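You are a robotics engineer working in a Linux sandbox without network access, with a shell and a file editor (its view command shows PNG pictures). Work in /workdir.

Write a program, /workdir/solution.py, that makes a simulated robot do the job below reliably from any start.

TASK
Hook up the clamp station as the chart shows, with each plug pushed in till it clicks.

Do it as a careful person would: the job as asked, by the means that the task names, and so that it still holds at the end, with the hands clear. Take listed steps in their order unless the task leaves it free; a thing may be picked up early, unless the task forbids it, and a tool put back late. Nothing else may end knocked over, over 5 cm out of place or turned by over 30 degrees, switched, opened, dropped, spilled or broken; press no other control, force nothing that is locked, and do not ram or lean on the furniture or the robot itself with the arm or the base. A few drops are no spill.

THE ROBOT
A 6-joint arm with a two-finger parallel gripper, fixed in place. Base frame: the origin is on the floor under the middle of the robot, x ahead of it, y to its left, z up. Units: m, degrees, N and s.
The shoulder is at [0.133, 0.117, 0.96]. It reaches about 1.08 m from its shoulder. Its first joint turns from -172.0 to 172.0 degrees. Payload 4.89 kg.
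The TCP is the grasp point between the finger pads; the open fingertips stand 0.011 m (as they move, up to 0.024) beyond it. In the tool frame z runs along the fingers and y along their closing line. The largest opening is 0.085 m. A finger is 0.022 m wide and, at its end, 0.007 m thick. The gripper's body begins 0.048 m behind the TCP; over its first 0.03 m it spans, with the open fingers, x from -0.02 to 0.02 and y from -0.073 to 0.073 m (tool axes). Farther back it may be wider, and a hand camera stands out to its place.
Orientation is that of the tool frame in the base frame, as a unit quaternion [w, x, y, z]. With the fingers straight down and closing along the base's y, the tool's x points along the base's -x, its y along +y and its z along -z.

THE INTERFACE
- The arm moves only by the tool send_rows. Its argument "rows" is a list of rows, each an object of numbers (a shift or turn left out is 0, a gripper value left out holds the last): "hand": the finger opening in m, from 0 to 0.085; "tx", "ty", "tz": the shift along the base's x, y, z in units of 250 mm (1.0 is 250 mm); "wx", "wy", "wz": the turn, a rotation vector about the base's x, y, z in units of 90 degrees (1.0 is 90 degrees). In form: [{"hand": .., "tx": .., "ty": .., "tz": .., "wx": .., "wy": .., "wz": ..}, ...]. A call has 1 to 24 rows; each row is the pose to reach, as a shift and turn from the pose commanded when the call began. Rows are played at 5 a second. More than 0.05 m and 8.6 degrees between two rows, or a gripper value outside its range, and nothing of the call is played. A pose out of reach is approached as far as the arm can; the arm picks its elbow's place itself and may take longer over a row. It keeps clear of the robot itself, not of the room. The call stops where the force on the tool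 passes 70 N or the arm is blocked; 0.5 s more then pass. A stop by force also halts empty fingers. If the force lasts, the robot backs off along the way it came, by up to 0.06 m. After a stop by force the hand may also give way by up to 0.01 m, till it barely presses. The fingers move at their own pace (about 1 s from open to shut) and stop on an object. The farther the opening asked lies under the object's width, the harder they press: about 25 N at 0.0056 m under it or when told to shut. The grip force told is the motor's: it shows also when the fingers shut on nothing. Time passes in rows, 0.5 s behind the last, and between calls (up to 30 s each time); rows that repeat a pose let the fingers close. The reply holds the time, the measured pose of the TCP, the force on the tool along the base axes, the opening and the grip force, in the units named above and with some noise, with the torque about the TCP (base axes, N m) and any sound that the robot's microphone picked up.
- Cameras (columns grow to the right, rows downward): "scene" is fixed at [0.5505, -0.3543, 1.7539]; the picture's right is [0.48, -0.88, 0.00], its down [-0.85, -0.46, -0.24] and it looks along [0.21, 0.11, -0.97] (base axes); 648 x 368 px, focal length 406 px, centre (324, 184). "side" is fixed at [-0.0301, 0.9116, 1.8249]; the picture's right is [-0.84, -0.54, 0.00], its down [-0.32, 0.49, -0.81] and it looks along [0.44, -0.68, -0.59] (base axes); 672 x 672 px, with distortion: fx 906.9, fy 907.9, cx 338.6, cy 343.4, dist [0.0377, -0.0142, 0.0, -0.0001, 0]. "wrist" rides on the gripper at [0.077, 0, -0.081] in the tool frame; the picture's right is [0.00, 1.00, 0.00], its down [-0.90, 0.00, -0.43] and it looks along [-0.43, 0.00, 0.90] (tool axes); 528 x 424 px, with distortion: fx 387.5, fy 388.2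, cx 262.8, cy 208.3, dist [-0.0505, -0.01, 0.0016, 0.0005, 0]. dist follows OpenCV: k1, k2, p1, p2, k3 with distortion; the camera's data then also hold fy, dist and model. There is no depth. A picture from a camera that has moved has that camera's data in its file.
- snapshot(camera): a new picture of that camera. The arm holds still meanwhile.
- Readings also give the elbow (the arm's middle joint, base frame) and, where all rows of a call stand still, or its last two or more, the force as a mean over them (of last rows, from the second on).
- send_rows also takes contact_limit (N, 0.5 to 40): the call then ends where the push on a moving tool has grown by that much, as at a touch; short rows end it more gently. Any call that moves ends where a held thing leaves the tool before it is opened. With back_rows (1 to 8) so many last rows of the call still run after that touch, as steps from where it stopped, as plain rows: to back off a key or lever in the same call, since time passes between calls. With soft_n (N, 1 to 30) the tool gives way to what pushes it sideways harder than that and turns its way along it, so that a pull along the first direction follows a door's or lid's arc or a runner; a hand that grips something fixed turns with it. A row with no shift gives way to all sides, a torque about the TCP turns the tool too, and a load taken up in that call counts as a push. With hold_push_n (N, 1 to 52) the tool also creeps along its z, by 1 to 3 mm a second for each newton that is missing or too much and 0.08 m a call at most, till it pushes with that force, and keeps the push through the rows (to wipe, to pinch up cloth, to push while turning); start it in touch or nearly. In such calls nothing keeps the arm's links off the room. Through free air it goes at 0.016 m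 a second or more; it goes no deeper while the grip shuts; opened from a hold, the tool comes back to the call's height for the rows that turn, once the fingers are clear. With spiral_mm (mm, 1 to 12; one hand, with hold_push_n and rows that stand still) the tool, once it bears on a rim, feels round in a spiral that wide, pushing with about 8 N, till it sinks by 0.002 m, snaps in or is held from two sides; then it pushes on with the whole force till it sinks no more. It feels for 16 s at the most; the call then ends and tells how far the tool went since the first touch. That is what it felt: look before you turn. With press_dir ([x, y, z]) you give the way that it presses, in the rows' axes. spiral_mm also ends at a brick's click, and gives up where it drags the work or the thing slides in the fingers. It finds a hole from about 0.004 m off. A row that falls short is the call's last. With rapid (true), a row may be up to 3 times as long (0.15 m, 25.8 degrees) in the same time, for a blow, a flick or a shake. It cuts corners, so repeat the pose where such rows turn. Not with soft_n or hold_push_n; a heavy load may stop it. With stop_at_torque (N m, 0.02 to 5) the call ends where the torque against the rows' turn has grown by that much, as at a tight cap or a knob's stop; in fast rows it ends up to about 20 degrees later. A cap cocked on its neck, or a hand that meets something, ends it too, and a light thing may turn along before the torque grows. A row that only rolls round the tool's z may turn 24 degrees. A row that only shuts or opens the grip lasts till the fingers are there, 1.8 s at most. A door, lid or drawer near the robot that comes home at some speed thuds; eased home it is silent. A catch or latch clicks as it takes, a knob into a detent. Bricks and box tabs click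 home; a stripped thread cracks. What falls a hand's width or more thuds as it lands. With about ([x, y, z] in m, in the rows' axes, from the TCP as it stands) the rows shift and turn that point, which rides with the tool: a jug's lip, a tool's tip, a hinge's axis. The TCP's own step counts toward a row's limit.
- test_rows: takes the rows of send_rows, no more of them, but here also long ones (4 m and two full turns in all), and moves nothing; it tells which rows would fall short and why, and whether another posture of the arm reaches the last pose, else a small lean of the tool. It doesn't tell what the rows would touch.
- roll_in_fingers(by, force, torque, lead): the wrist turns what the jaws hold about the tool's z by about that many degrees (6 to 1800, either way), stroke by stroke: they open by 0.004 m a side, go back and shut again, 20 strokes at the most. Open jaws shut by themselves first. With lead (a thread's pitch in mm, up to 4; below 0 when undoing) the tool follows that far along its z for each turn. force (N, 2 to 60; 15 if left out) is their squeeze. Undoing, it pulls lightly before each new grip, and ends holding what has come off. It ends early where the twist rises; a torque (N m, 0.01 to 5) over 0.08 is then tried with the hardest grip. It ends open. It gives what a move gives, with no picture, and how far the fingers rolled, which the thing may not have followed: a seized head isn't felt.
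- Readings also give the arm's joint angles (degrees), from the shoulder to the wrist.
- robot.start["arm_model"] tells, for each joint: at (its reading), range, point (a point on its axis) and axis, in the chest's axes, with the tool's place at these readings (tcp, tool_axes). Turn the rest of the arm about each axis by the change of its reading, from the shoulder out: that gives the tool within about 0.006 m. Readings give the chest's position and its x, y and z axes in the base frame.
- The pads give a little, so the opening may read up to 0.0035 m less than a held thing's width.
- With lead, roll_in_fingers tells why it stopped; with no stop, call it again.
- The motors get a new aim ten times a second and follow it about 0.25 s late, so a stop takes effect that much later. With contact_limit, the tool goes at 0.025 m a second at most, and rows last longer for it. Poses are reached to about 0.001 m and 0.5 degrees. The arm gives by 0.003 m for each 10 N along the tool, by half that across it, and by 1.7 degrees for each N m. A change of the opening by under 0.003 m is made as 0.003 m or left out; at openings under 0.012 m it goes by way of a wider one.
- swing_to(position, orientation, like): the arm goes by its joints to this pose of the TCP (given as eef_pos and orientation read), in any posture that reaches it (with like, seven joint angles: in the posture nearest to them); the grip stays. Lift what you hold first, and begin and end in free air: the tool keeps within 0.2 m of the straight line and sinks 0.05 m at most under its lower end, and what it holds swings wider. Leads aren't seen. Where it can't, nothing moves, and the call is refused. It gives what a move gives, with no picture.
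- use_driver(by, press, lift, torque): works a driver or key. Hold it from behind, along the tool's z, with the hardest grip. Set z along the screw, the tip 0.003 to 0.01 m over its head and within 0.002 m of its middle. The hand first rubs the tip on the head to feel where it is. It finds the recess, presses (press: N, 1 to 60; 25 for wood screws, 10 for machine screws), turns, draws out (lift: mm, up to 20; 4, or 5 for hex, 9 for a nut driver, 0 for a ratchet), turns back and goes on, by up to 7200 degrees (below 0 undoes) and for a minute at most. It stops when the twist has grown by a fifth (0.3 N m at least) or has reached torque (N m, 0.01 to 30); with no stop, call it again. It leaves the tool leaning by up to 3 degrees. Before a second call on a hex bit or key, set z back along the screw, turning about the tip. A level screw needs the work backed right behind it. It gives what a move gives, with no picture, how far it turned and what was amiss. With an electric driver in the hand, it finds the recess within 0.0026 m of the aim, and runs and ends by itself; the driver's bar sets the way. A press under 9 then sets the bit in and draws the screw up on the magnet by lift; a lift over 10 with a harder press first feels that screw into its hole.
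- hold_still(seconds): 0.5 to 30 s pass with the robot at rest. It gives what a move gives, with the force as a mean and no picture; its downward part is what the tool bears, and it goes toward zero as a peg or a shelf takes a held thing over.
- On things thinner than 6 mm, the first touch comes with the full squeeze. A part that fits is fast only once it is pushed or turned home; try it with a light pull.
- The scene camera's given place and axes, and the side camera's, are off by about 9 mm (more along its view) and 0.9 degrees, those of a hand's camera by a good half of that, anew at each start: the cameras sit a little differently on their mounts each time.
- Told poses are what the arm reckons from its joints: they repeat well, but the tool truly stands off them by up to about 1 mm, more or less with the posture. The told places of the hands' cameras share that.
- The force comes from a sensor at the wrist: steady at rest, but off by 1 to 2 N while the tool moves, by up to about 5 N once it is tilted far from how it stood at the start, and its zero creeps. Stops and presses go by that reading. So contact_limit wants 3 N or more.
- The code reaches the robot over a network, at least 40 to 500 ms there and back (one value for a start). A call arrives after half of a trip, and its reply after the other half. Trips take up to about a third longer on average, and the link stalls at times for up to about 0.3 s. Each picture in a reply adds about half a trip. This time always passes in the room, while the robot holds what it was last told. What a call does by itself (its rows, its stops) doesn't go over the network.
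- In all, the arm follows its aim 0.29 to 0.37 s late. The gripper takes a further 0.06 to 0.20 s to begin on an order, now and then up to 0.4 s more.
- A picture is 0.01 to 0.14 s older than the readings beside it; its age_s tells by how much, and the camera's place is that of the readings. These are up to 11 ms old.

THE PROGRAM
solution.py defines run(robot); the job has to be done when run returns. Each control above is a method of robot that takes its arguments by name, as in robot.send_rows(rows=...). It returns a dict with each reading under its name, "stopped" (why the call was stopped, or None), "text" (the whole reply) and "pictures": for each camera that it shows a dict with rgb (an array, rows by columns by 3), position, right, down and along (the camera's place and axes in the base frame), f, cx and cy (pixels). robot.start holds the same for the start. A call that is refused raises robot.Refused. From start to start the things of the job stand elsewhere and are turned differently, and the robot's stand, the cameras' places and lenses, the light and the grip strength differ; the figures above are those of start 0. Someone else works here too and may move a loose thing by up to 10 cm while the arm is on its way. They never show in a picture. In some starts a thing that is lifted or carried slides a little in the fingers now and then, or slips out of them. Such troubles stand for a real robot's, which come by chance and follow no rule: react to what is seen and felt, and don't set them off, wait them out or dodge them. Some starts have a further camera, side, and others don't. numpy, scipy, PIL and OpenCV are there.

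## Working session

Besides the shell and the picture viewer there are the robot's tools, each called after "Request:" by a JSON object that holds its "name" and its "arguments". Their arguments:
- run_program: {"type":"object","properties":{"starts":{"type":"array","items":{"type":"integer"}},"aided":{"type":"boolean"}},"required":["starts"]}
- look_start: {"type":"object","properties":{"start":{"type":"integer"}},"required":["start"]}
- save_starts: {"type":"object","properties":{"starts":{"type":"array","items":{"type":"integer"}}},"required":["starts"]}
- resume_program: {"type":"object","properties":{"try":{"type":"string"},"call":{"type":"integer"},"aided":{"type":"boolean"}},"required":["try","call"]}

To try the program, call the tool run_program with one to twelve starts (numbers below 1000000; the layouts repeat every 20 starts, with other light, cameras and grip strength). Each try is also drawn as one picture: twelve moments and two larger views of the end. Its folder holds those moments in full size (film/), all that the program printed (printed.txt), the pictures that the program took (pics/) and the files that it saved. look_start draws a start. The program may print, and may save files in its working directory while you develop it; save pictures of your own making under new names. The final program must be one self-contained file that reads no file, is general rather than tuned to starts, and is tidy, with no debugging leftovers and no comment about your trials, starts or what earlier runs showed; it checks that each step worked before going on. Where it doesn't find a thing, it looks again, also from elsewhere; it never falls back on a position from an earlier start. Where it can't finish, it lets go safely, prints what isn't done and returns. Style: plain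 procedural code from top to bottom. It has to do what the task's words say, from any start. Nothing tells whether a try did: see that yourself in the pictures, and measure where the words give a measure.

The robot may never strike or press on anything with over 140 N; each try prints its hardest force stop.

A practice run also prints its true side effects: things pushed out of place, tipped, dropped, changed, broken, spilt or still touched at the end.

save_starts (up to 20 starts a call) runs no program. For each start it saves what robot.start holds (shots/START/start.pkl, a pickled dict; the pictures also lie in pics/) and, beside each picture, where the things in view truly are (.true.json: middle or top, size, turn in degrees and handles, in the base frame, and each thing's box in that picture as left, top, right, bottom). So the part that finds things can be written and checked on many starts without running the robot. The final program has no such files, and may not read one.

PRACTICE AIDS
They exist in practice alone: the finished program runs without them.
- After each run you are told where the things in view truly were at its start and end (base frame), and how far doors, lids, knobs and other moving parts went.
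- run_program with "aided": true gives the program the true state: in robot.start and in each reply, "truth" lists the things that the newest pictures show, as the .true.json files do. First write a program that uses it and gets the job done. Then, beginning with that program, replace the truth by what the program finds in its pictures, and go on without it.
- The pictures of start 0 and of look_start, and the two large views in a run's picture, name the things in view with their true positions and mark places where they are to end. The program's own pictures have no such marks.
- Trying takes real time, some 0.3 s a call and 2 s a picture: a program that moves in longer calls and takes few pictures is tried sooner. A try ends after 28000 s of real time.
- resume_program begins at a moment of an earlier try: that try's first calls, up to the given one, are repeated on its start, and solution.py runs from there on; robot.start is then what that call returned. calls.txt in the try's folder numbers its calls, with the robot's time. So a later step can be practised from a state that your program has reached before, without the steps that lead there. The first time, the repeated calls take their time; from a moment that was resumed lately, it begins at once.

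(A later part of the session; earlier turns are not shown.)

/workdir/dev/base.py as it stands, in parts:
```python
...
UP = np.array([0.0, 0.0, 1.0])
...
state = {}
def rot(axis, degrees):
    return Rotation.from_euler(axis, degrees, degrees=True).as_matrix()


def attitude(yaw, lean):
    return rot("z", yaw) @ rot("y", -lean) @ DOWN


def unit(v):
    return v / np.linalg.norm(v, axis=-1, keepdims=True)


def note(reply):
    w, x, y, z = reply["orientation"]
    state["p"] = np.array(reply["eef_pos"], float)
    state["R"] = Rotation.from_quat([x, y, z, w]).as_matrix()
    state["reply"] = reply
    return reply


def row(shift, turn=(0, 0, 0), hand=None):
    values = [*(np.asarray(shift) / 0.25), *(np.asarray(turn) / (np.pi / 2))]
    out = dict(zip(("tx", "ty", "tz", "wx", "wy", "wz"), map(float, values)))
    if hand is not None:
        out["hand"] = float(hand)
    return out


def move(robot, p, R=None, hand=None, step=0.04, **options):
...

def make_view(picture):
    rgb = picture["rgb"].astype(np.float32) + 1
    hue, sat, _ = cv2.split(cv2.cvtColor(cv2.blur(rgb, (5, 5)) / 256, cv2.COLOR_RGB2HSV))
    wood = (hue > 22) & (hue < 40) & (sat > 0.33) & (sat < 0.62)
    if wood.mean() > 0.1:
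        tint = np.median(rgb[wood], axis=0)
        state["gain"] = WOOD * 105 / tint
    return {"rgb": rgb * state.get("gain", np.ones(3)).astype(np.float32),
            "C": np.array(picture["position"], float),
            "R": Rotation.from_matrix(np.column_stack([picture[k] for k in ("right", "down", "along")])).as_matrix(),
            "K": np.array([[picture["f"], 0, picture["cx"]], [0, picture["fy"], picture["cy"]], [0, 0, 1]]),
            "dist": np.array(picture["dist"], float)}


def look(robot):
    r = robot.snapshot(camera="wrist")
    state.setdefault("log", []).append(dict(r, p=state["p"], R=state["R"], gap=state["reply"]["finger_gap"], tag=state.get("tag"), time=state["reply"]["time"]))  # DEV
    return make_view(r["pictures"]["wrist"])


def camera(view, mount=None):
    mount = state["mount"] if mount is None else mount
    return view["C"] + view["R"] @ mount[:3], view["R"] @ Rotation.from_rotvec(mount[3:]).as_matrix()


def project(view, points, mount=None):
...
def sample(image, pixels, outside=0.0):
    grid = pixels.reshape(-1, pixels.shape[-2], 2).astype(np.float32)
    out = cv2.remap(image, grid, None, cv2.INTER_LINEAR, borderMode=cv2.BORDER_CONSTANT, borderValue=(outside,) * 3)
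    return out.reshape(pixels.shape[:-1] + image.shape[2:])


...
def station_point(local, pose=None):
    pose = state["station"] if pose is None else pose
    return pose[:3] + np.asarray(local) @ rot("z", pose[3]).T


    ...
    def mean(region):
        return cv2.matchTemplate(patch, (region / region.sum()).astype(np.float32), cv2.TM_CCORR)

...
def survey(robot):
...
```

View /workdir/v/a.png

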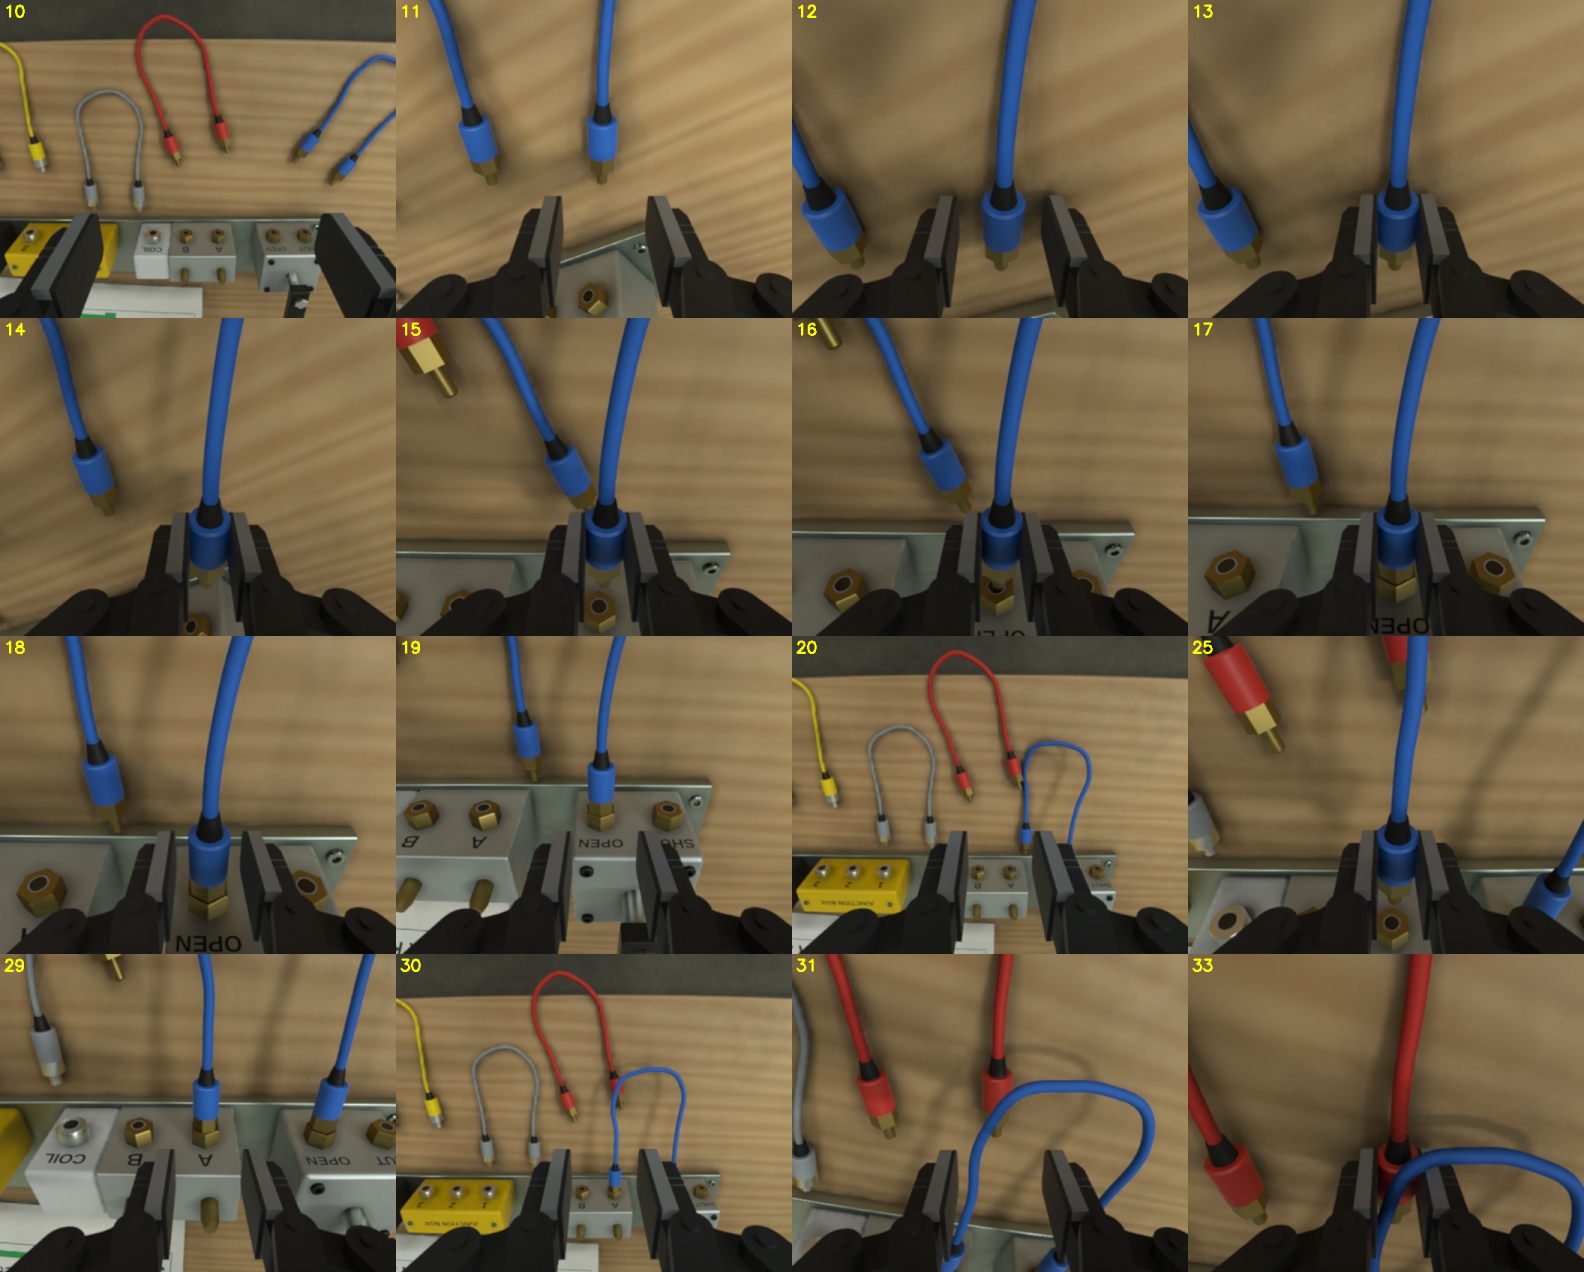

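```bash
cd /workdir; cat > dev/exp_hang.py <<'EOF'

def tp(robot,colour,cams=('side',)):
    out={}
    for c in cams:
        r=robot.snapshot(camera=c)
        state.setdefault('ext',[]).append((state.get('tag'),r['pictures'][c]['rgb']))
        for t in r['truth']:
            if t['name']==colour+' plug': out[tuple(t['centre'])]=(t['centre'],t['yaw']+90,t['tilt'])
    return list(out.values())
def run(robot):
    import pickle
    state.clear(); note(robot.start)
    lean=15
    try:
      for colour in ['green','blue']:
            P=[t for t in robot.start['truth'] if t['name']==colour+' plug']
            t=max(P,key=lambda t:t['centre'][1])
            yaw=t['yaw']+90; a=rot('z',yaw)[:,0]
            c=np.array(t['centre'])-a*0.0075; c[2]=0.7485
            R=attitude(yaw,lean); d=0.024-(0.007-0.011*np.sin(np.radians(lean)))/np.cos(np.radians(lean))
            g=c-R[:,2]*d
            move(robot,g+UP*0.1,R,hand=0.036)
            r=move(robot,g,R,step=0.015)
            r=note(robot.send_rows(rows=[row([0,0,0],hand=0.0)]*2))
            R=attitude(0,lean)
            s=-1 if colour=='green' else 1
            for off in [(0,0,.05),(0,0,.1),(0,0,.15),(0,0,.25),(0,s*.1,.25),(0,s*.1,.15),(0,s*.1,.1),(0,s*.1,.044),(0,s*.1+.08,.044),(0,s*.1-.03,.044),(-.05,s*.1,0.002)]:
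                r=move(robot,g+off,R,step=0.015)
                state['tag']=str(off)
                T=tp(robot,colour)
                h=state['p']+R[:,2]*d+[0.0075,0,0]
                print(colour,off,r['contact_force'],[(np.round((np.array(c)-h)*1000).tolist(),y,t) for c,y,t in T])
            r=note(robot.send_rows(rows=[row([0,0,0],hand=0.036)]*2))
            r=move(robot,state['p']+UP*0.2)
    finally:
        pickle.dump(state['ext'],open('ext.pkl','wb'))
EOF
cat dev/base.py dev/exp_hang.py > solution.py
```

```text
(no output)
```

Request:
{"name": "run_program", "arguments": {"starts": [2], "aided": true}}

```text
start 2: the program ran to its end; ended at 76 s after 54 calls; force stops 0; side effects: none; picture: runs/006_start2/film.png
truly, at the start (base frame, m): blue hose middle [0.523, 0.109, 0.742]; blue plug middle [0.628, 0.091, 0.748], turned -119.0 degrees; blue plug middle [0.594, 0.028, 0.749], turned -119.0 degrees; red hose middle [0.612, -0.073, 0.744]; red plug middle [0.698, -0.009, 0.748], turned -73.0 degrees; red plug middle [0.719, -0.078, 0.748], turned -73.0 degrees; grey lead middle [0.568, -0.201, 0.744]; grey plug middle [0.67, -0.175, 0.748], turned -96.0 degrees; grey plug middle [0.663, -0.247, 0.748], turned -96.0 degrees; yellow lead middle [0.635, -0.308, 0.744]; yellow plug middle [0.741, -0.305, 0.748], turned -108.0 degrees; yellow plug middle [0.718, -0.373, 0.748], turned -108.0 degrees; green lead middle [0.571, -0.478, 0.744]; green plug middle [0.662, -0.424, 0.748], turned -79.0 degrees; green plug middle [0.675, -0.495, 0.748], turned -79.0 degrees
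truly, at the end (base frame, m): blue hose middle [0.495, 0.148, 0.735]; blue plug middle [0.579, 0.206, 0.75], turned -79.0 degrees; blue plug middle [0.603, 0.136, 0.749], turned -79.0 degrees; red hose middle [0.614, -0.075, 0.744]; red plug middle [0.7, -0.009, 0.749], turned -71.0 degrees; red plug middle [0.719, -0.078, 0.748], turned -72.0 degrees; grey lead middle [0.568, -0.201, 0.744]; grey plug middle [0.67, -0.175, 0.748], turned -96.0 degrees; grey plug middle [0.663, -0.247, 0.748], turned -96.0 degrees; yellow lead middle [0.635, -0.308, 0.744]; yellow plug middle [0.741, -0.305, 0.748], turned -108.0 degrees; yellow plug middle [0.718, -0.373, 0.748], turned -108.0 degrees; green lead middle [0.545, -0.576, 0.743]; green plug middle [0.617, -0.518, 0.749], turned -75.0 degrees; green plug middle [0.648, -0.546, 0.749], turned -57.0 degrees
green (0, 0, 0.05) [1.0, -0.5, 0.3] [([1.0, -1.0, -0.0], 0.0, 90), ([21.0, -61.0, -49.0], 2.0, 90)]
green (0, 0, 0.1) [0.2, -0.5, 0.0] [([1.0, -0.0, -0.0], 0.0, 90), ([-7.0, 42.0, -99.0], 44.0, 90)]
green (0, 0, 0.15) [0.9, -0.9, -0.5] [([1.0, -0.0, -1.0], 0.0, 90), ([-42.0, -115.0, -148.0], -66.0, 80)]
green (0, 0, 0.25) [0.3, -0.6, -0.5] [([1.0, 0.0, -0.0], 0.0, 90), ([-58.0, -89.0, -236.0], 243.0, 45)]
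green (0, -0.1, 0.25) [-0.2, -0.5, 0.3] [([1.0, -0.0, -1.0], 0.0, 90), ([-60.0, -8.0, -235.0], 257.0, 37)]
green (0, -0.1, 0.15) [-0.1, -1.0, 0.0] [([0.0, -0.0, 0.0], 0.0, 90), ([-52.0, -19.0, -145.0], -26.0, 68)]
green (0, -0.1, 0.1) [0.4, -0.9, 0.4] [([0.0, -0.0, -0.0], 0.0, 90), ([1.0, -24.0, -99.0], 13.0, 90)]
green (0, -0.1, 0.044) [0.3, -1.6, 0.5] [([1.0, 0.0, 1.0], 0.0, 90), ([2.0, -24.0, -43.0], 19.0, 90)]
green (0, -0.020000000000000004, 0.044) [0.4, -1.0, -0.6] [([1.0, 0.0, 1.0], 0.0, 90), ([7.0, -106.0, -43.0], -5.0, 90)]
green (0, -0.13, 0.044) [0.1, -0.9, 0.2] [([0.0, -0.0, 0.0], 0.0, 90), ([10.0, 13.0, -44.0], 21.0, 90)]
green (-0.05, -0.1, 0.002) [0.4, -0.1, 0.4] [([1.0, -0.0, 1.0], 0.0, 90), ([61.0, -16.0, -1.0], 21.0, 90)]
blue (0, 0, 0.05) [0.3, -0.1, -0.4] [([-0.0, -0.0, -1.0], 0.0, 90), ([-33.0, -72.0, -51.0], -12.0, 90)]
blue (0, 0, 0.1) [0.4, -0.9, -0.8] [([-1.0, -0.0, 0.0], 0.0, 90), ([-13.0, -105.0, -98.0], -28.0, 86)]
blue (0, 0, 0.15) [0.6, -0.7, -0.5] [([-1.0, 0.0, 0.0], 0.0, 90), ([-79.0, -114.0, -143.0], -67.0, 62)]
blue (0, 0, 0.25) [-0.7, -0.6, -0.2] [([-0.0, -0.0, -0.0], 0.0, 90), ([-86.0, -51.0, -231.0], 264.0, 25)]
blue (0, 0.1, 0.25) [0.5, -0.7, 0.2] [([-1.0, -1.0, 0.0], 0.0, 90), ([-91.0, -56.0, -232.0], 263.0, 25)]
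blue (0, 0.1, 0.15) [-0.2, -0.9, -0.4] [([-1.0, 0.0, 0.0], 0.0, 90), ([-41.0, -82.0, -144.0], -49.0, 64)]
blue (0, 0.1, 0.1) [0.3, -0.1, 0.0] [([-1.0, -0.0, -1.0], 0.0, 90), ([-17.0, -91.0, -98.0], -25.0, 82)]
blue (0, 0.1, 0.044) [0.5, 0.0, 0.3] [([-1.0, -0.0, -0.0], 0.0, 90), ([-17.0, -89.0, -43.0], -14.0, 90)]
blue (0, 0.18, 0.044) [0.4, -0.3, -0.5] [([-1.0, -0.0, -0.0], 0.0, 90), ([-28.0, -139.0, -43.0], -32.0, 90)]
blue (0, 0.07, 0.044) [0.1, -1.1, 0.1] [([-1.0, 0.0, -1.0], 0.0, 90), ([-8.0, -42.0, -44.0], 8.0, 90)]
blue (-0.05, 0.1, 0.002) [0.9, -0.7, 0.1] [([-1.0, -1.0, -0.0], 0.0, 90), ([26.0, -64.0, -1.0], 8.0, 90)]
```

```bash
cd /workdir; python3 -c "
import pickle,cv2,numpy as np
E=pickle.load(open('runs/006_start2/ext.pkl','rb'))
ims=[]
for i in [0,1,2,3,7,8]:
    im=E[i][1][290:672,200:620,::-1].copy(); cv2.putText(im,E[i][0][:16],(5,22),0,0.6,(0,255,255),2); ims.append(im)
for i in [11,12,13,14,18,19]:
    im=E[i][1][90:380,60:380,::-1].copy(); im=cv2.resize(im,(420,382)); cv2.putText(im,E[i][0][:16],(5,22),0,0.6,(0,255,255),2); ims.append(im)
cv2.imwrite('v/a.png',cv2.resize(np.vstack([np.hstack(ims[i:i+6]) for i in (0,6)]),None,fx=.7,fy=.7,interpolation=cv2.INTER_AREA))
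"
```

```text
(no output)
```

View /workdir/v/a.png

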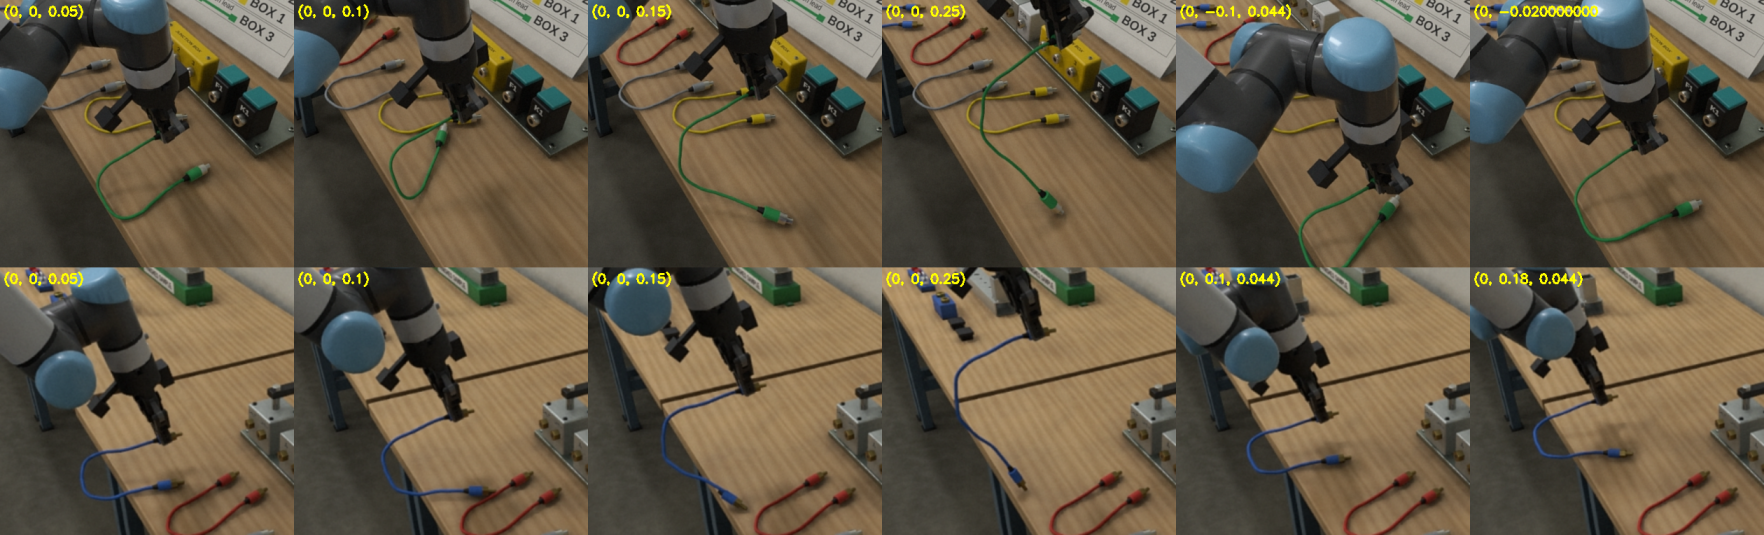

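```bash
cd /workdir; cat > dev/plug.py <<'EOF'


def ramp(x, low, high):
    return np.clip((x - low) / (high - low), 0, 1)


def colour_maps(view):
    if "maps" not in view:
        r, g, b = cv2.split(cv2.GaussianBlur(view["rgb"], (0, 0), 0.7) + 5)
        x, y = np.log(r / g), np.log(b / g)
        view["maps"] = {
            "blue": ramp(y - x, 0.25, 0.55) * ramp(y, 0.05, 0.2),
            "red": ramp(x, 0.48, 0.78),
            "yellow": ramp(-y, 0.95, 1.3),
            "green": ramp(-x, 0.1, 0.45) * ramp(-y, 0.1, 0.3),
            "grey": ramp(y - x, -0.42, -0.2) * ramp(x - y, -0.35, -0.2) * ramp(-abs(y), -0.3, -0.18) * ramp(g, 45, 68),
            "dark": ramp(-np.maximum(np.maximum(r, g), b), -78, -52)}
        rows, columns = np.indices(g.shape)
        view["maps"]["seen"] = ((rows < 255) | (abs(columns - 263) < view["gap"] * 1600 - 40)).astype(np.float32)
    return view["maps"]


def on_plug(view, centre, axis, local):
    centre, axis = centre[..., None, :], axis[..., None, :]
    side = unit(np.cross(axis, camera(view)[0] - centre))
    facing = np.cross(side, axis)
    return project(view, centre + (local[:, :1] * axis + local[:, 1:2] * side + local[:, 2:] * facing) / 1000)


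def patch_points(along, across, radius):
    return [(s, t, np.sqrt(max(radius ** 2 - t ** 2, 0))) for s in along for t in across]


def plug_score(views, colour, centre, axis):
    tests = [(patch_points((-9.5, -3, 3, 9.5), (-6.5, 0, 6.5), 8.5), colour, 1, 3),
             (patch_points((-8, 0, 8), (-11, 11), 0), colour, 0, 1.5),
             (patch_points((15, 19), (-5, 0, 5), 8), colour, 0, 0.3 if colour == "grey" else 1),
             (patch_points((-19.5, -17, -14.5), (-2, 2), 4.5), "dark", 1, 2.5),
             (patch_points((-20, -17), (-8.5, 8.5), 0), "dark", 0, 0.5),
             (patch_points((-25, -29), (0,), 2.5), colour, 1, 1)]
    total, weight = 0, 0
    for view in views:
        maps = colour_maps(view)
        for local, name, wanted, share in tests:
            pixels = on_plug(view, centre, axis, np.array(local))
            seen = sample(maps["seen"], pixels)
            total += share * (seen * (1 - abs(sample(maps[name], pixels) - wanted)) + 0.1 * (1 - seen)).mean(axis=-1)
            weight += share * (seen + 0.2 * (1 - seen)).mean(axis=-1)
    return total / weight


def direction(yaw, pitch):
    yaw, pitch = np.radians(yaw), np.radians(pitch)
    return np.stack([np.cos(yaw) * np.cos(pitch), np.sin(yaw) * np.cos(pitch), np.sin(pitch) + 0 * yaw], axis=-1)


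def climb(score, start, spread, rounds=6):
    random = np.random.default_rng(0)
    best, spread = np.array(start, float), np.array(spread, float)
    for _ in range(rounds):
        trials = best + spread * random.standard_normal((150, len(best)))
        elite = trials[np.argsort(-score(trials))[:12]]
        best, spread = elite.mean(axis=0), 0.35 * spread + 0.65 * elite.std(axis=0)
    return best


def outline(colour, from_behind):
    """Edge points of boot and sleeve (mm): place, outward normal, and the colour inside."""
    edges = [((s, k * 8.5, 0), (0, k, 0), colour) for s in (-9, -5, -1, 3, 7, 10.5) for k in (-1, 1)]
    edges += [((s, k * (5.6 + (s + 12) * 0.19), 0), (0, k, 0), "dark") for s in (-20.5, -18.5, -16.5) for k in (-1, 1)]
    edges += [(p, (1, 0, 0), colour) for p in patch_points((12,), (-6, -4, -2, 0, 2, 4, 6), 8.5)]
    edges += [(p, (-1, 0, 0), "dark") for p in patch_points((-22,), (-1, 0, 1), 2.7 if from_behind else 3.6)]
    edges += [(p, (-1, 0, 0), colour) for p in patch_points((-12,), (-3, -1.5, 0, 1.5, 3), 5.6 if from_behind else 7.8)]
    return np.array([e[0] for e in edges]), np.array([e[1] for e in edges]), np.array([e[2] for e in edges])


def fit_edges(views, colour, pose, slack):
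    """Refines a pose (x, y, z, yaw, pitch) on the edges; also gives the share of the edges that agree."""
    start, offsets = np.array(pose, float), np.arange(-5, 5.01, 0.25)
    for reach in (4.0, 2.0, 1.5):
        found = []
        for view in views:
            centre, axis, maps = pose[:3], direction(*pose[3:]), colour_maps(view)
            local, outward, inside = outline(colour, axis @ (camera(view)[0] - centre) < 0)
            pixels = on_plug(view, centre, axis, local)
            normal = unit(on_plug(view, centre, axis, local + outward) - pixels)
            lines = pixels[:, None] + normal[:, None] * offsets[:, None]
            rgb = sample(view["rgb"], lines)
            step = np.linalg.norm(rgb[:, 4:] - rgb[:, :-4], axis=-1)
            inner = lines - 2.5 * normal[:, None]
            right = np.where(inside[:, None] == "dark", sample(maps["dark"], inner), sample(maps[colour], inner))
            peak = np.argmax(step * (0.1 + right[:, 2:-2]) * np.exp(-(offsets[2:-2] / reach) ** 2 / 2), axis=1)
            near = abs(np.arange(step.shape[1]) - peak[:, None]) <= 6
            weights = near * np.maximum(step - 0.6 * step[np.arange(len(peak)), peak, None], 0) + 1e-9
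            place = pixels + normal * (weights @ offsets[2:-2] / weights.sum(axis=1))[:, None]
            trust = ramp(step[np.arange(len(peak)), peak], 2, 8) * ramp(right[np.arange(len(peak)), peak + 2], 0, 0.5)
            found.append((view, local, normal, place, trust * sample(maps["seen"], pixels[None])[0]))

        def residuals(x):
            return np.concatenate([((on_plug(view, x[:3], direction(*x[3:]), local) - place) * normal).sum(axis=1) * trust
                                   for view, local, normal, place, trust in found] + [(x - start) / slack * 0.5])

        fit = least_squares(residuals, pose, loss="cauchy", f_scale=0.5, x_scale=[0.001] * 3 + [1, 1], max_nfev=12)
        pose = fit.x
    trust = np.concatenate([f[4] for f in found])
    state["fit"] = (found, fit.fun)  # DEV
    return pose, np.mean((abs(fit.fun[:-5]) < 0.8) * trust)


def grid(middle, half, heights, pitch):
    x, y = (np.arange(-h, h, pitch) for h in half)
    return np.stack(np.meshgrid(middle[0] + x, middle[1] + y, heights, indexing="ij"), axis=-1)


def find_plugs(views, colours, points):
    pixels = [project(view, points.reshape(len(points), -1, 3)) for view in views]
    seen = [sample(colour_maps(view)["seen"], px) for view, px in zip(views, pixels)]
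    flat, low = points.reshape(-1, 3), points[..., 2].min()
    rise = points[..., 2].max() > low
    turns = np.array([(yaw, pitch) for yaw in range(-180, 180, 15) for pitch in ((-30, 0, 25) if rise else (0,))], float)
    plugs = []
    for colour in colours:
        thick = 0
        for view, px, visible in zip(views, pixels, seen):
            blur = 0.004 * view["K"][0, 0] / np.linalg.norm(camera(view)[0] - flat.mean(axis=0))
            thick += sample(cv2.GaussianBlur(colour_maps(view)[colour], (0, 0), blur), px) * visible
        thick = (thick / np.maximum(sum(seen), min(len(views), 2))).ravel()
        keep = (thick > 0.6) & (station_local(flat)[:, 0] < -0.004)
        spots, thick, mine = flat[keep], thick[keep], []
        for _ in range(10):
            if not len(spots):
                break
            spot = spots[np.argmax(thick)]
            keep = np.linalg.norm((spots - spot) * [1, 1, 0.5], axis=1) > 0.011
            spots, thick = spots[keep], thick[keep]
            axes = np.tile(direction(*turns.T), (3, 1))
            shifts = np.repeat([-0.005, 0, 0.005], len(turns))[:, None] * axes
            scores = plug_score(views, colour, spot + shifts, axes)
            k = np.argmax(scores)
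            if scores[k] < 0.6:
                continue
            pose = climb(lambda x: plug_score(views, colour, x[:, :3], direction(x[:, 3], x[:, 4])) - np.maximum(low - x[:, 2], 0) * 20,
                         [*(spot + shifts[k]), *turns[k % len(turns)]], [0.002, 0.002, 0.003 * rise, 8, 12 * rise])
            score = plug_score(views, colour, pose[None, :3], direction(*pose[3:])[None])[0]
            if score > 0.72:
                mine.append({"colour": colour, "pose": pose, "score": score})
        mine.sort(key=lambda p: -p["score"])
        kept = []
        for plug in mine:
            if len(kept) < 2 and all(np.linalg.norm(plug["pose"][:3] - other["pose"][:3]) > 0.015 for other in kept):
                kept.append(plug)
        plugs += kept
    return plugs


def station_local(points):
    return (points - state["station"][:3]) @ rot("z", state["station"][3])


def bench():
    return state["station"][2] - 0.052
EOF
python3 - <<'EOF'
s=open('/workdir/dev/base.py').read()
s=s.replace("def make_view(picture):","def make_view(picture, gap=0.085):").replace('"dist": np.array(picture["dist"], float)}','"dist": np.array(picture["dist"], float), "gap": gap}')
s=s.replace('return make_view(r["pictures"]["wrist"])','return make_view(r["pictures"]["wrist"], state["reply"]["finger_gap"])')
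open('/workdir/dev/base.py','w').write(s)
EOF
cat > dev/exp_scan.py <<'EOF'

def scan_poses(middle):
    yaw=state['station'][3]
    for offset in [(-0.12,0.12,0.25),(-0.02,0,0.28),(-0.12,-0.12,0.25)]:
        R=attitude(yaw-np.sign(offset[1])*25,12 if offset[1] else -2)
        yield middle+rot('z',yaw)@offset-R@np.array([0.077,0,-0.081]),R
def run(robot):
    import pickle
    state.clear(); note(robot.start)
    survey(robot)
    try:
      for y in [0.22,0.02,-0.12]:
        m=station_point([-0.08,y,-0.052])
        for p,R in scan_poses(m):
            r=move(robot,p,R)
            if r['stopped'] or np.linalg.norm(p-state['p'])>0.002: print(p,r['text'])
            state['tag']=f'scan {y}'; look(robot)
    finally:
        pickle.dump(dict(log=state['log'],mount=state['mount'],station=state['station']),open('snaps.pkl','wb'))
EOF
cat dev/base.py dev/plug.py dev/exp_scan.py > solution.py
```

```text
(no output)
```

Request:
{"name": "run_program", "arguments": {"starts": [4,6,19], "aided": true}}

```text
start 4: the program ran to its end; ended at 43 s after 38 calls; force stops 0; side effects: none; picture: runs/007_start4/film.png
truly, at the start (base frame, m): blue hose middle [0.75, 0.141, 0.744]; blue plug middle [0.856, 0.147, 0.748], turned -106.0 degrees; blue plug middle [0.836, 0.078, 0.748], turned -106.0 degrees; red hose middle [0.66, -0.011, 0.744]; red plug middle [0.767, -0.015, 0.748], turned -112.0 degrees; red plug middle [0.74, -0.082, 0.748], turned -112.0 degrees; grey lead middle [0.714, -0.216, 0.747]; grey plug middle [0.797, -0.149, 0.748], turned -71.0 degrees; grey plug middle [0.818, -0.218, 0.748], turned -69.0 degrees; yellow lead middle [0.692, -0.303, 0.745]; yellow plug middle [0.795, -0.282, 0.749], turned -101.0 degrees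; yellow plug middle [0.784, -0.358, 0.748], turned -99.0 degrees; green lead middle [0.639, -0.397, 0.743]; green plug middle [0.743, -0.419, 0.748], turned -122.0 degrees; green plug middle [0.705, -0.48, 0.748], turned -121.0 degrees
truly, at the end (base frame, m): blue hose middle [0.75, 0.141, 0.744]; blue plug middle [0.856, 0.147, 0.748], turned -106.0 degrees; blue plug middle [0.836, 0.078, 0.748], turned -106.0 degrees; red hose middle [0.66, -0.011, 0.744]; red plug middle [0.767, -0.015, 0.748], turned -112.0 degrees; red plug middle [0.74, -0.082, 0.748], turned -112.0 degrees; grey lead middle [0.714, -0.216, 0.747]; grey plug middle [0.797, -0.149, 0.748], turned -71.0 degrees; grey plug middle [0.818, -0.218, 0.748], turned -69.0 degrees; yellow lead middle [0.692, -0.303, 0.745]; yellow plug middle [0.795, -0.282, 0.749], turned -101.0 degrees; yellow plug middle [0.784, -0.358, 0.748], turned -99.0 degrees; green lead middle [0.639, -0.397, 0.743]; green plug middle [0.743, -0.419, 0.748], turned -122.0 degrees; green plug middle [0.705, -0.48, 0.748], turned -121.0 degrees
survey 38 0.18 0.67 [ 0.0022  0.001   0.0023  0.0036  0.0039 -0.0015] [ 0.8849 -0.274   0.7922 -0.0438]

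start 6: the program ran to its end; ended at 44 s after 38 calls; force stops 0; side effects: none; picture: runs/007_start6/film.png
truly, at the start (base frame, m): blue hose middle [0.54, 0.17, 0.744]; blue plug middle [0.646, 0.184, 0.748], turned -102.0 degrees; blue plug middle [0.631, 0.114, 0.748], turned -102.0 degrees; red hose middle [0.582, -0.112, 0.746]; red plug middle [0.68, -0.073, 0.748], turned -89.0 degrees; red plug middle [0.686, -0.144, 0.748], turned -89.0 degrees; grey lead middle [0.582, -0.145, 0.744]; grey plug middle [0.681, -0.109, 0.748], turned -90.0 degrees; grey plug middle [0.681, -0.181, 0.748], turned -90.0 degrees; yellow lead middle [0.542, -0.311, 0.747]; yellow plug middle [0.622, -0.228, 0.748], turned -59.0 degrees; yellow plug middle [0.638, -0.304, 0.748], turned -61.0 degrees; green lead middle [0.555, -0.399, 0.745]; green plug middle [0.642, -0.366, 0.749], turned -95.0 degrees; green plug middle [0.666, -0.43, 0.748], turned -90.0 degrees
truly, at the end (base frame, m): blue hose middle [0.54, 0.17, 0.744]; blue plug middle [0.646, 0.184, 0.748], turned -102.0 degrees; blue plug middle [0.631, 0.114, 0.748], turned -102.0 degrees; red hose middle [0.582, -0.112, 0.746]; red plug middle [0.68, -0.073, 0.748], turned -89.0 degrees; red plug middle [0.686, -0.144, 0.748], turned -89.0 degrees; grey lead middle [0.582, -0.145, 0.744]; grey plug middle [0.681, -0.109, 0.748], turned -90.0 degrees; grey plug middle [0.681, -0.181, 0.748], turned -90.0 degrees; yellow lead middle [0.542, -0.311, 0.747]; yellow plug middle [0.622, -0.228, 0.748], turned -59.0 degrees; yellow plug middle [0.638, -0.304, 0.748], turned -61.0 degrees; green lead middle [0.555, -0.399, 0.745]; green plug middle [0.642, -0.366, 0.749], turned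 -95.0 degrees; green plug middle [0.666, -0.43, 0.748], turned -90.0 degrees
survey 38 0.27 0.69 [0.0017 0.0003 0.0052 0.0061 0.0014 0.0006] [ 0.7354 -0.2251  0.7922 -0.0231]

start 19: the program ran to its end; ended at 44 s after 38 calls; force stops 0; side effects: none; picture: runs/007_start19/film.png
truly, at the start (base frame, m): blue hose middle [0.612, 0.132, 0.744]; blue plug middle [0.718, 0.121, 0.748], turned -116.0 degrees; blue plug middle [0.687, 0.056, 0.748], turned -116.0 degrees; red hose middle [0.634, -0.073, 0.744]; red plug middle [0.73, -0.026, 0.748], turned -84.0 degrees; red plug middle [0.738, -0.097, 0.748], turned -83.0 degrees; grey lead middle [0.618, -0.3, 0.744]; grey plug middle [0.715, -0.261, 0.748], turned -88.0 degrees; grey plug middle [0.718, -0.333, 0.748], turned -88.0 degrees; yellow lead middle [0.697, -0.293, 0.748]; yellow plug middle [0.794, -0.269, 0.748], turned -94.0 degrees; yellow plug middle [0.789, -0.341, 0.748], turned -94.0 degrees; green lead middle [0.685, -0.44, 0.744]; green plug middle [0.79, -0.43, 0.748], turned -105.0 degrees; green plug middle [0.772, -0.5, 0.748], turned -105.0 degrees
truly, at the end (base frame, m): blue hose middle [0.612, 0.132, 0.744]; blue plug middle [0.718, 0.121, 0.748], turned -116.0 degrees; blue plug middle [0.687, 0.056, 0.748], turned -116.0 degrees; red hose middle [0.634, -0.073, 0.744]; red plug middle [0.73, -0.026, 0.748], turned -84.0 degrees; red plug middle [0.738, -0.097, 0.748], turned -83.0 degrees; grey lead middle [0.618, -0.3, 0.744]; grey plug middle [0.715, -0.261, 0.748], turned -88.0 degrees; grey plug middle [0.718, -0.333, 0.748], turned -88.0 degrees; yellow lead middle [0.697, -0.293, 0.748]; yellow plug middle [0.794, -0.269, 0.748], turned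 -94.0 degrees; yellow plug middle [0.789, -0.341, 0.748], turned -94.0 degrees; green lead middle [0.685, -0.44, 0.744]; green plug middle [0.79, -0.43, 0.748], turned -105.0 degrees; green plug middle [0.772, -0.5, 0.748], turned -105.0 degrees
survey 36 0.21 0.51 [-0.0036 -0.005   0.0091  0.0076  0.003   0.0058] [ 0.8354 -0.2765  0.7925  0.0135]
```

```bash
cd /workdir; cat > dev/tplug.py <<'EOF'
import sys,pickle,time
exec(open('dev/base.py').read()+open('dev/plug.py').read())
np.set_printoptions(suppress=True,precision=1,linewidth=200)
COL=['blue','red','grey','yellow','green']
ims=[]
for s in [4,6,19]:
    D=pickle.load(open(f'runs/007_start{s}/snaps.pkl','rb')); L=D['log']
    state.clear(); state['mount']=D['mount']; state['station']=D['station']
    V=[make_view(r['pictures']['wrist'],r['gap']) for r in L]
    T={tuple(t['centre']):t for r in L for t in r['truth'] if 'plug' in t['name']}.values()
    for k,y in [(0,0),(10,0.22),(13,0.02),(16,-0.12)]:
        t0=time.time()
        if k==0:
            vs=V[:1]; pts=grid(station_point([-0.13,0.08,0]),(0.13,0.45),[bench()+0.0085],0.003)
        else:
            vs=V[k:k+3]; pts=grid(station_point([-0.09,y,0]),(0.09,0.14),bench()+np.arange(0.0085,0.08,0.004),0.003)
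        P=find_plugs(vs,COL,pts); t1=time.time()
        out=[]
        for p in P:
            pose,q=fit_edges(vs,p['colour'],p['pose'],[0.003,0.003,0.003 if k else 0.0003,10,10 if k else 1])
            best=None
            for t in T:
                if t['name']!=p['colour']+' plug': continue
                c=np.array(t['centre'])-direction(t['yaw']+90,0)*(0.0075 if p['colour'] in('blue','red') else 0.0058)
                e=(pose[:3]-c)*1000
                if best is None or np.linalg.norm(e)<np.linalg.norm(best[0]): best=(e,pose[3]-t['yaw']-90,pose[4]-90+t['tilt'])
            out.append(f"{p['colour'][:4]} {p['score']:.2f} {q:.2f} {np.r_[best[0],best[1],best[2]]}" if k or np.linalg.norm(best[0])>3 else f"{p['colour'][:4]} {p['score']:.2f}")
        print(s,k,f'{t1-t0:.1f}s {time.time()-t1:.1f}s',' | '.join(out))
    if s==19:
        for v in V[13:16]: ims.append(np.clip(v['rgb'],0,255).astype(np.uint8)[:,:,::-1])
        for v in V[13:16]:
            m=colour_maps(v); cols=dict(blue=(255,0,0),red=(0,0,255),yellow=(0,255,255),green=(0,255,0),grey=(255,255,255),dark=(120,0,120))
            ims.append(np.clip(sum(m[c][...,None]*np.array(cols[c]) for c in cols)*(0.4+0.6*m['seen'][...,None]),0,255).astype(np.uint8))
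cv2.imwrite('v/a.png',np.vstack([np.hstack(ims[:3]),np.hstack(ims[3:])]))
EOF
python3 dev/tplug.py
```

```text
4 0 0.1s 0.2s blue 0.97 | blue 0.95 | red 0.95 | red 0.95 | grey 0.97 | grey 0.96 | yell 0.86 | yell 0.84 | gree 0.99 | gree 0.98
4 10 0.4s 0.2s blue 0.98 0.74 [ 0.6  1.6  0.4  1.3 -2.2] | red 0.97 0.63 [ 0.7  1.1  0.1 -0.6  0.6] | red 0.95 0.55 [ 0.4  1.4 -0.  -0.4 -2.3] | grey 0.98 0.80 [ 0.5  1.4  0.2 -0.3 -0.1]
4 13 0.4s 0.2s grey 0.97 0.88 [ 0.6  1.3 -0.  -0.5 -2.4] | grey 0.96 0.87 [ 0.3  1.6 -0.1  0.3 -2.9] | yell 0.99 0.80 [  0.    1.7   0.3   0.2 -10.1] | yell 0.99 0.78 [-0.2  1.4  0.1 -0.8 -4.7]
4 16 0.5s 0.2s yell 1.00 0.80 [ 0.3  1.6  0.5  1.3 -9.1] | yell 0.99 0.73 [ 0.1  1.5  0.5  0.7 -3. ] | gree 0.95 0.51 [ 0.1  1.4  0.2 -0.1 -1.6]
6 0 0.2s 0.2s blue 0.95 | blue 0.95 | red 0.98 | red 0.98 | grey 0.97 | grey 0.97 | yell 0.80 | yell 0.77 0.23 [-153.9   -2.2    0.7  -36.7    0.1] | gree 0.99 | gree 0.98
6 10 0.4s 0.2s blue 0.98 0.76 [ 0.7  0.3  0.3 -0.3  0.2] | red 1.00 0.85 [ 0.8  0.  -0.1 -0.5 -3.1] | red 0.98 0.73 [ 0.5 -0.7 -0.  -0.8 -3.9] | grey 0.98 0.83 [ 0.  -0.2  0.  -1.1 -3. ]
6 13 0.5s 0.3s red 1.00 0.86 [ 0.2 -0.5  0.6  1.1 -3.7] | red 0.99 0.75 [ 0.6  0.1  0.5  1.3 -3.5] | grey 0.98 0.84 [-0.1 -0.   0.6  0.8 -2.7] | grey 0.98 0.90 [-0.  -0.2  0.4 -0.1 -2.8] | yell 0.98 0.76 [ 0.9 -0.6  0.2  1.3  2.4] | yell 0.97 0.59 [-0.3  0.1  0.5 -0.6  0.7]
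6 16 0.5s 0.2s yell 0.98 0.77 [ 0.8 -0.4  0.4  0.6 -2.6] | yell 0.96 0.69 [-0.4  0.1  0.7  0.8 -4. ] | gree 1.00 0.82 [-0.4 -0.7  0.4 -0.5 -4.9] | gree 1.00 0.83 [ 0.6 -0.4  0.5  0.2 -9.4]
19 0 0.2s 0.2s blue 0.96 | blue 0.92 | red 0.98 | red 0.98 | grey 0.97 | grey 0.97 | yell 0.86 | yell 0.86 | gree 0.99 | gree 0.99
19 10 0.5s 0.2s red 0.99 0.77 [ 0.4 -1.9  0.8 -1.4 -3.5] | red 0.98 0.72 [ 0.5 -1.3  0.4  0.4 -4.1] | grey 0.73 0.18 [ 101.   248.5   78.7 -165.2   42.4]
19 13 0.4s 0.2s grey 0.93 0.59 [-0.3 -1.   1.3 -0.2 -0.7] | grey 0.93 0.56 [ 0.2 -1.3  1.2 -0.1 -1.6] | yell 1.00 0.93 [ 0.3 -1.4  0.9 -0.3 -4.1] | yell 0.99 0.78 [ 0.5 -1.2  1.2 -0.9 -3.1]
19 16 0.6s 0.3s grey 0.89 0.55 [ 0.  -1.1  0.9  0.1 -1.4] | grey 0.85 0.47 [-0.  -1.3  1.6  1.1 -7.4] | yell 0.99 0.86 [ 1.1 -1.3  0.6  0.6 -3. ] | yell 0.95 0.63 [ 1.  -1.1  0.3  1.  -3. ] | gree 1.00 0.89 [ 0.8 -1.8  0.5  0.4 -4.2] | gree 0.99 0.79 [ 0.5 -1.4  0.7 -0.4 -4.2]
```

View /workdir/v/a.png

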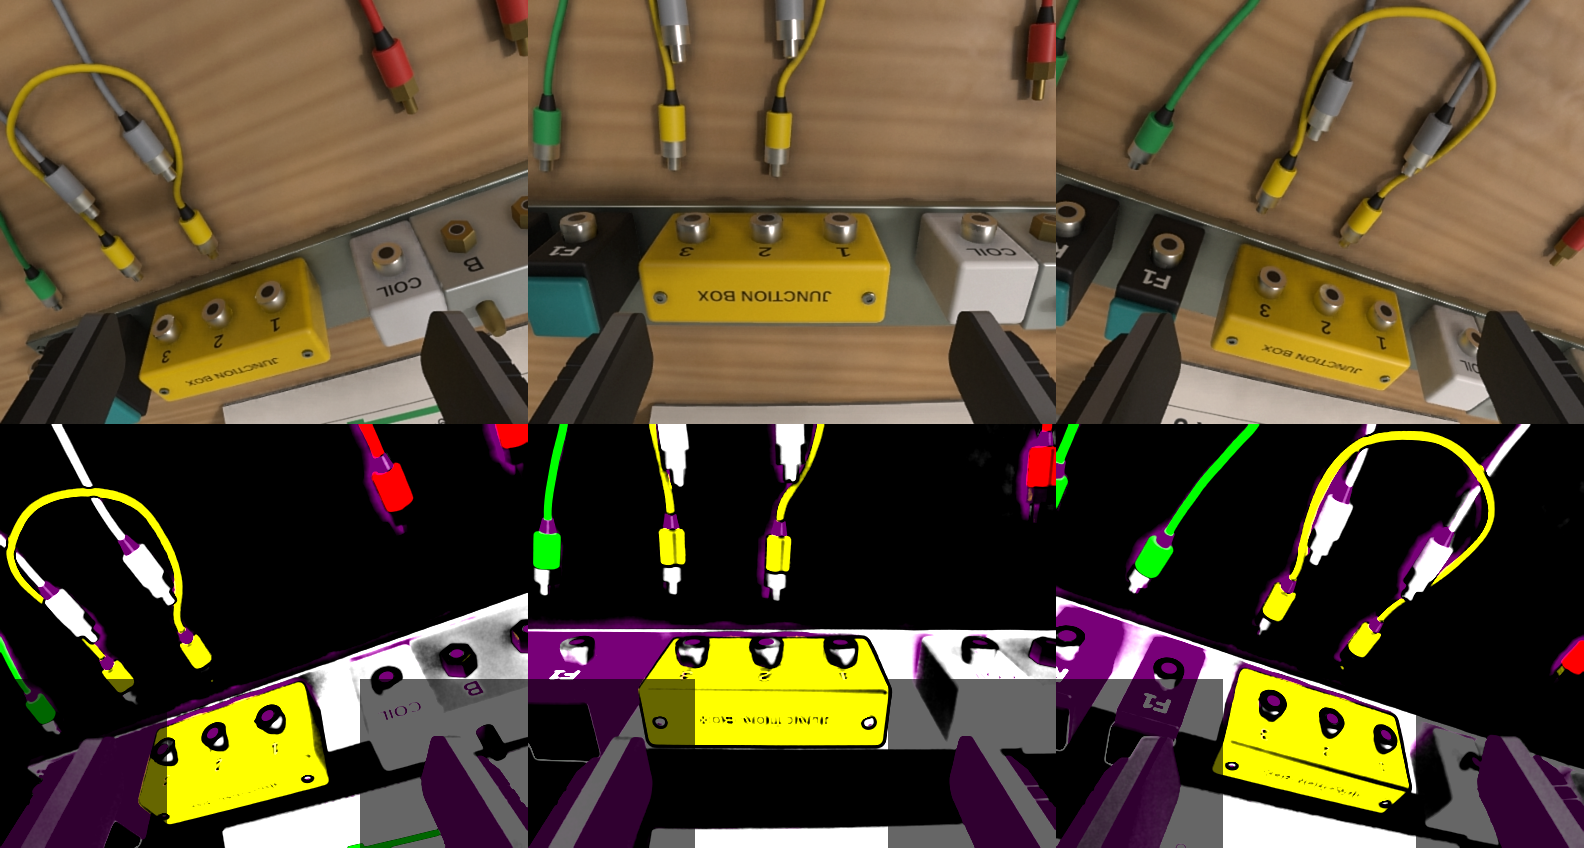

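```bash
cd /workdir; sed -i 's/"yellow": ramp(-y, 0.95, 1.3)/"yellow": ramp(-y, 0.8, 1.08) * ramp(-abs(x - 0.18), -0.3, -0.2)/' dev/plug.py; cat > dev/tdim.py <<'EOF'
import sys,pickle,time
exec(open('dev/base.py').read()+open('dev/plug.py').read())
np.set_printoptions(suppress=True,precision=2,linewidth=200)
COL=['blue','red','grey','yellow','green']
acc={c:[] for c in COL}; pit={c:[] for c in COL}
for s in [4,6,19]:
    D=pickle.load(open(f'runs/007_start{s}/snaps.pkl','rb')); L=D['log']
    state.clear(); state['mount']=D['mount']; state['station']=D['station']
    V=[make_view(r['pictures']['wrist'],r['gap']) for r in L]
    for k,y in [(10,0.22),(13,0.02),(16,-0.12)]:
        vs=V[k:k+3]; pts=grid(station_point([-0.09,y,0]),(0.09,0.14),bench()+np.arange(0.0085,0.08,0.004),0.003)
        for p in find_plugs(vs,COL,pts):
            if p['score']<0.95: continue
            pit[p['colour']].append(fit_edges(vs,p['colour'],p['pose'],[0.003,0.003,0.003,10,10])[0][4])
            p['pose'][4]=0
            pose,q=fit_edges(vs,p['colour'],p['pose'],[0.003,0.003,0.003,10,.01])
            found,fun=state['fit']
            for view,local,normal,place,trust in found:
                e=((place-on_plug(view,pose[:3],direction(*pose[3:]),local))*normal).sum(1)*np.linalg.norm(camera(view)[0]-pose[:3])/0.3875
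                e[trust<0.8]=np.nan
                acc[p['colour']].append(e)
for c in COL:
    m=np.nanmedian(acc[c],0); sd=np.nanmedian(abs(np.array(acc[c])-m),0)
    print(c,'pitch',np.array(pit[c]).round(0),'\n  sides',m[:12].reshape(-1,2).mean(1),'boot',m[12:18].reshape(-1,2).mean(1),'front',m[18:25],'end',m[25:28],'base',m[28:],'\n  mad',sd[:12].mean().round(2),sd[12:18].mean().round(2),sd[18:25].mean().round(2),sd[25:28].mean().round(2),sd[28:].mean().round(2))
EOF
python3 dev/tdim.py
```

```text
blue pitch [-2.  0.] 
  sides [-0.12 -0.06  0.02  0.02 -0.01 -0.01] boot [-0.4  -0.43 -0.29] front [-0.63 -0.71 -0.75 -0.61 -0.62 -0.68 -0.49] end [-0.42 -0.3  -0.4 ] base [-0.28 -0.11 -0.11 -0.06 -0.1 ] 
  mad 0.08 0.1 0.13 0.11 0.09
red pitch [ 1. -2. -3. -4. -4. -4. -4. -4.] 
  sides [-0.13 -0.1  -0.07 -0.09 -0.07 -0.12] boot [-0.35 -0.4  -0.4 ] front [-0.34 -0.39 -0.48 -0.49 -0.5  -0.44 -0.33] end [-0.6  -0.5  -0.53] base [-0.5  -0.52 -0.57 -0.59 -0.38] 
  mad 0.11 0.12 0.25 0.28 0.36
grey pitch [-0. -2. -3. -3. -3. -3.] 
  sides [-0.1   0.09  0.    0.07  0.05  0.09] boot [-0.27 -0.33 -0.31] front [-0.7  -0.74 -0.7  -0.69 -0.68 -0.85 -0.51] end [-0.18 -0.21 -0.2 ] base [-0.29 -0.26 -0.22 -0.1  -0.13] 
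  mad 0.11 0.07 0.22 0.09 0.2
yellow pitch [-7. -5. -6. -3.  3.  1. -3. -4. -4. -3. -3. -3.] 
  sides [0.   0.06 0.06 0.1  0.06 0.06] boot [-0.3  -0.36 -0.33] front [-0.77 -0.79 -0.8  -0.71 -0.69 -0.69 -0.78] end [-0.33 -0.35 -0.3 ] base [-0.46 -0.43 -0.31 -0.29 -0.21] 
  mad 0.1 0.12 0.27 0.28 0.29
green pitch [-2. -5. -6. -4. -4.] 
  sides [-0.26 -0.1  -0.15 -0.05 -0.06 -0.14] boot [-0.3  -0.36 -0.29] front [-0.76 -0.75 -0.91 -0.86 -0.9  -0.78 -0.92] end [-0.23 -0.15 -0.18] base [-0.39 -0.48 -0.43 -0.27 -0.22] 
  mad 0.11 0.17 0.17 0.2 0.28
```

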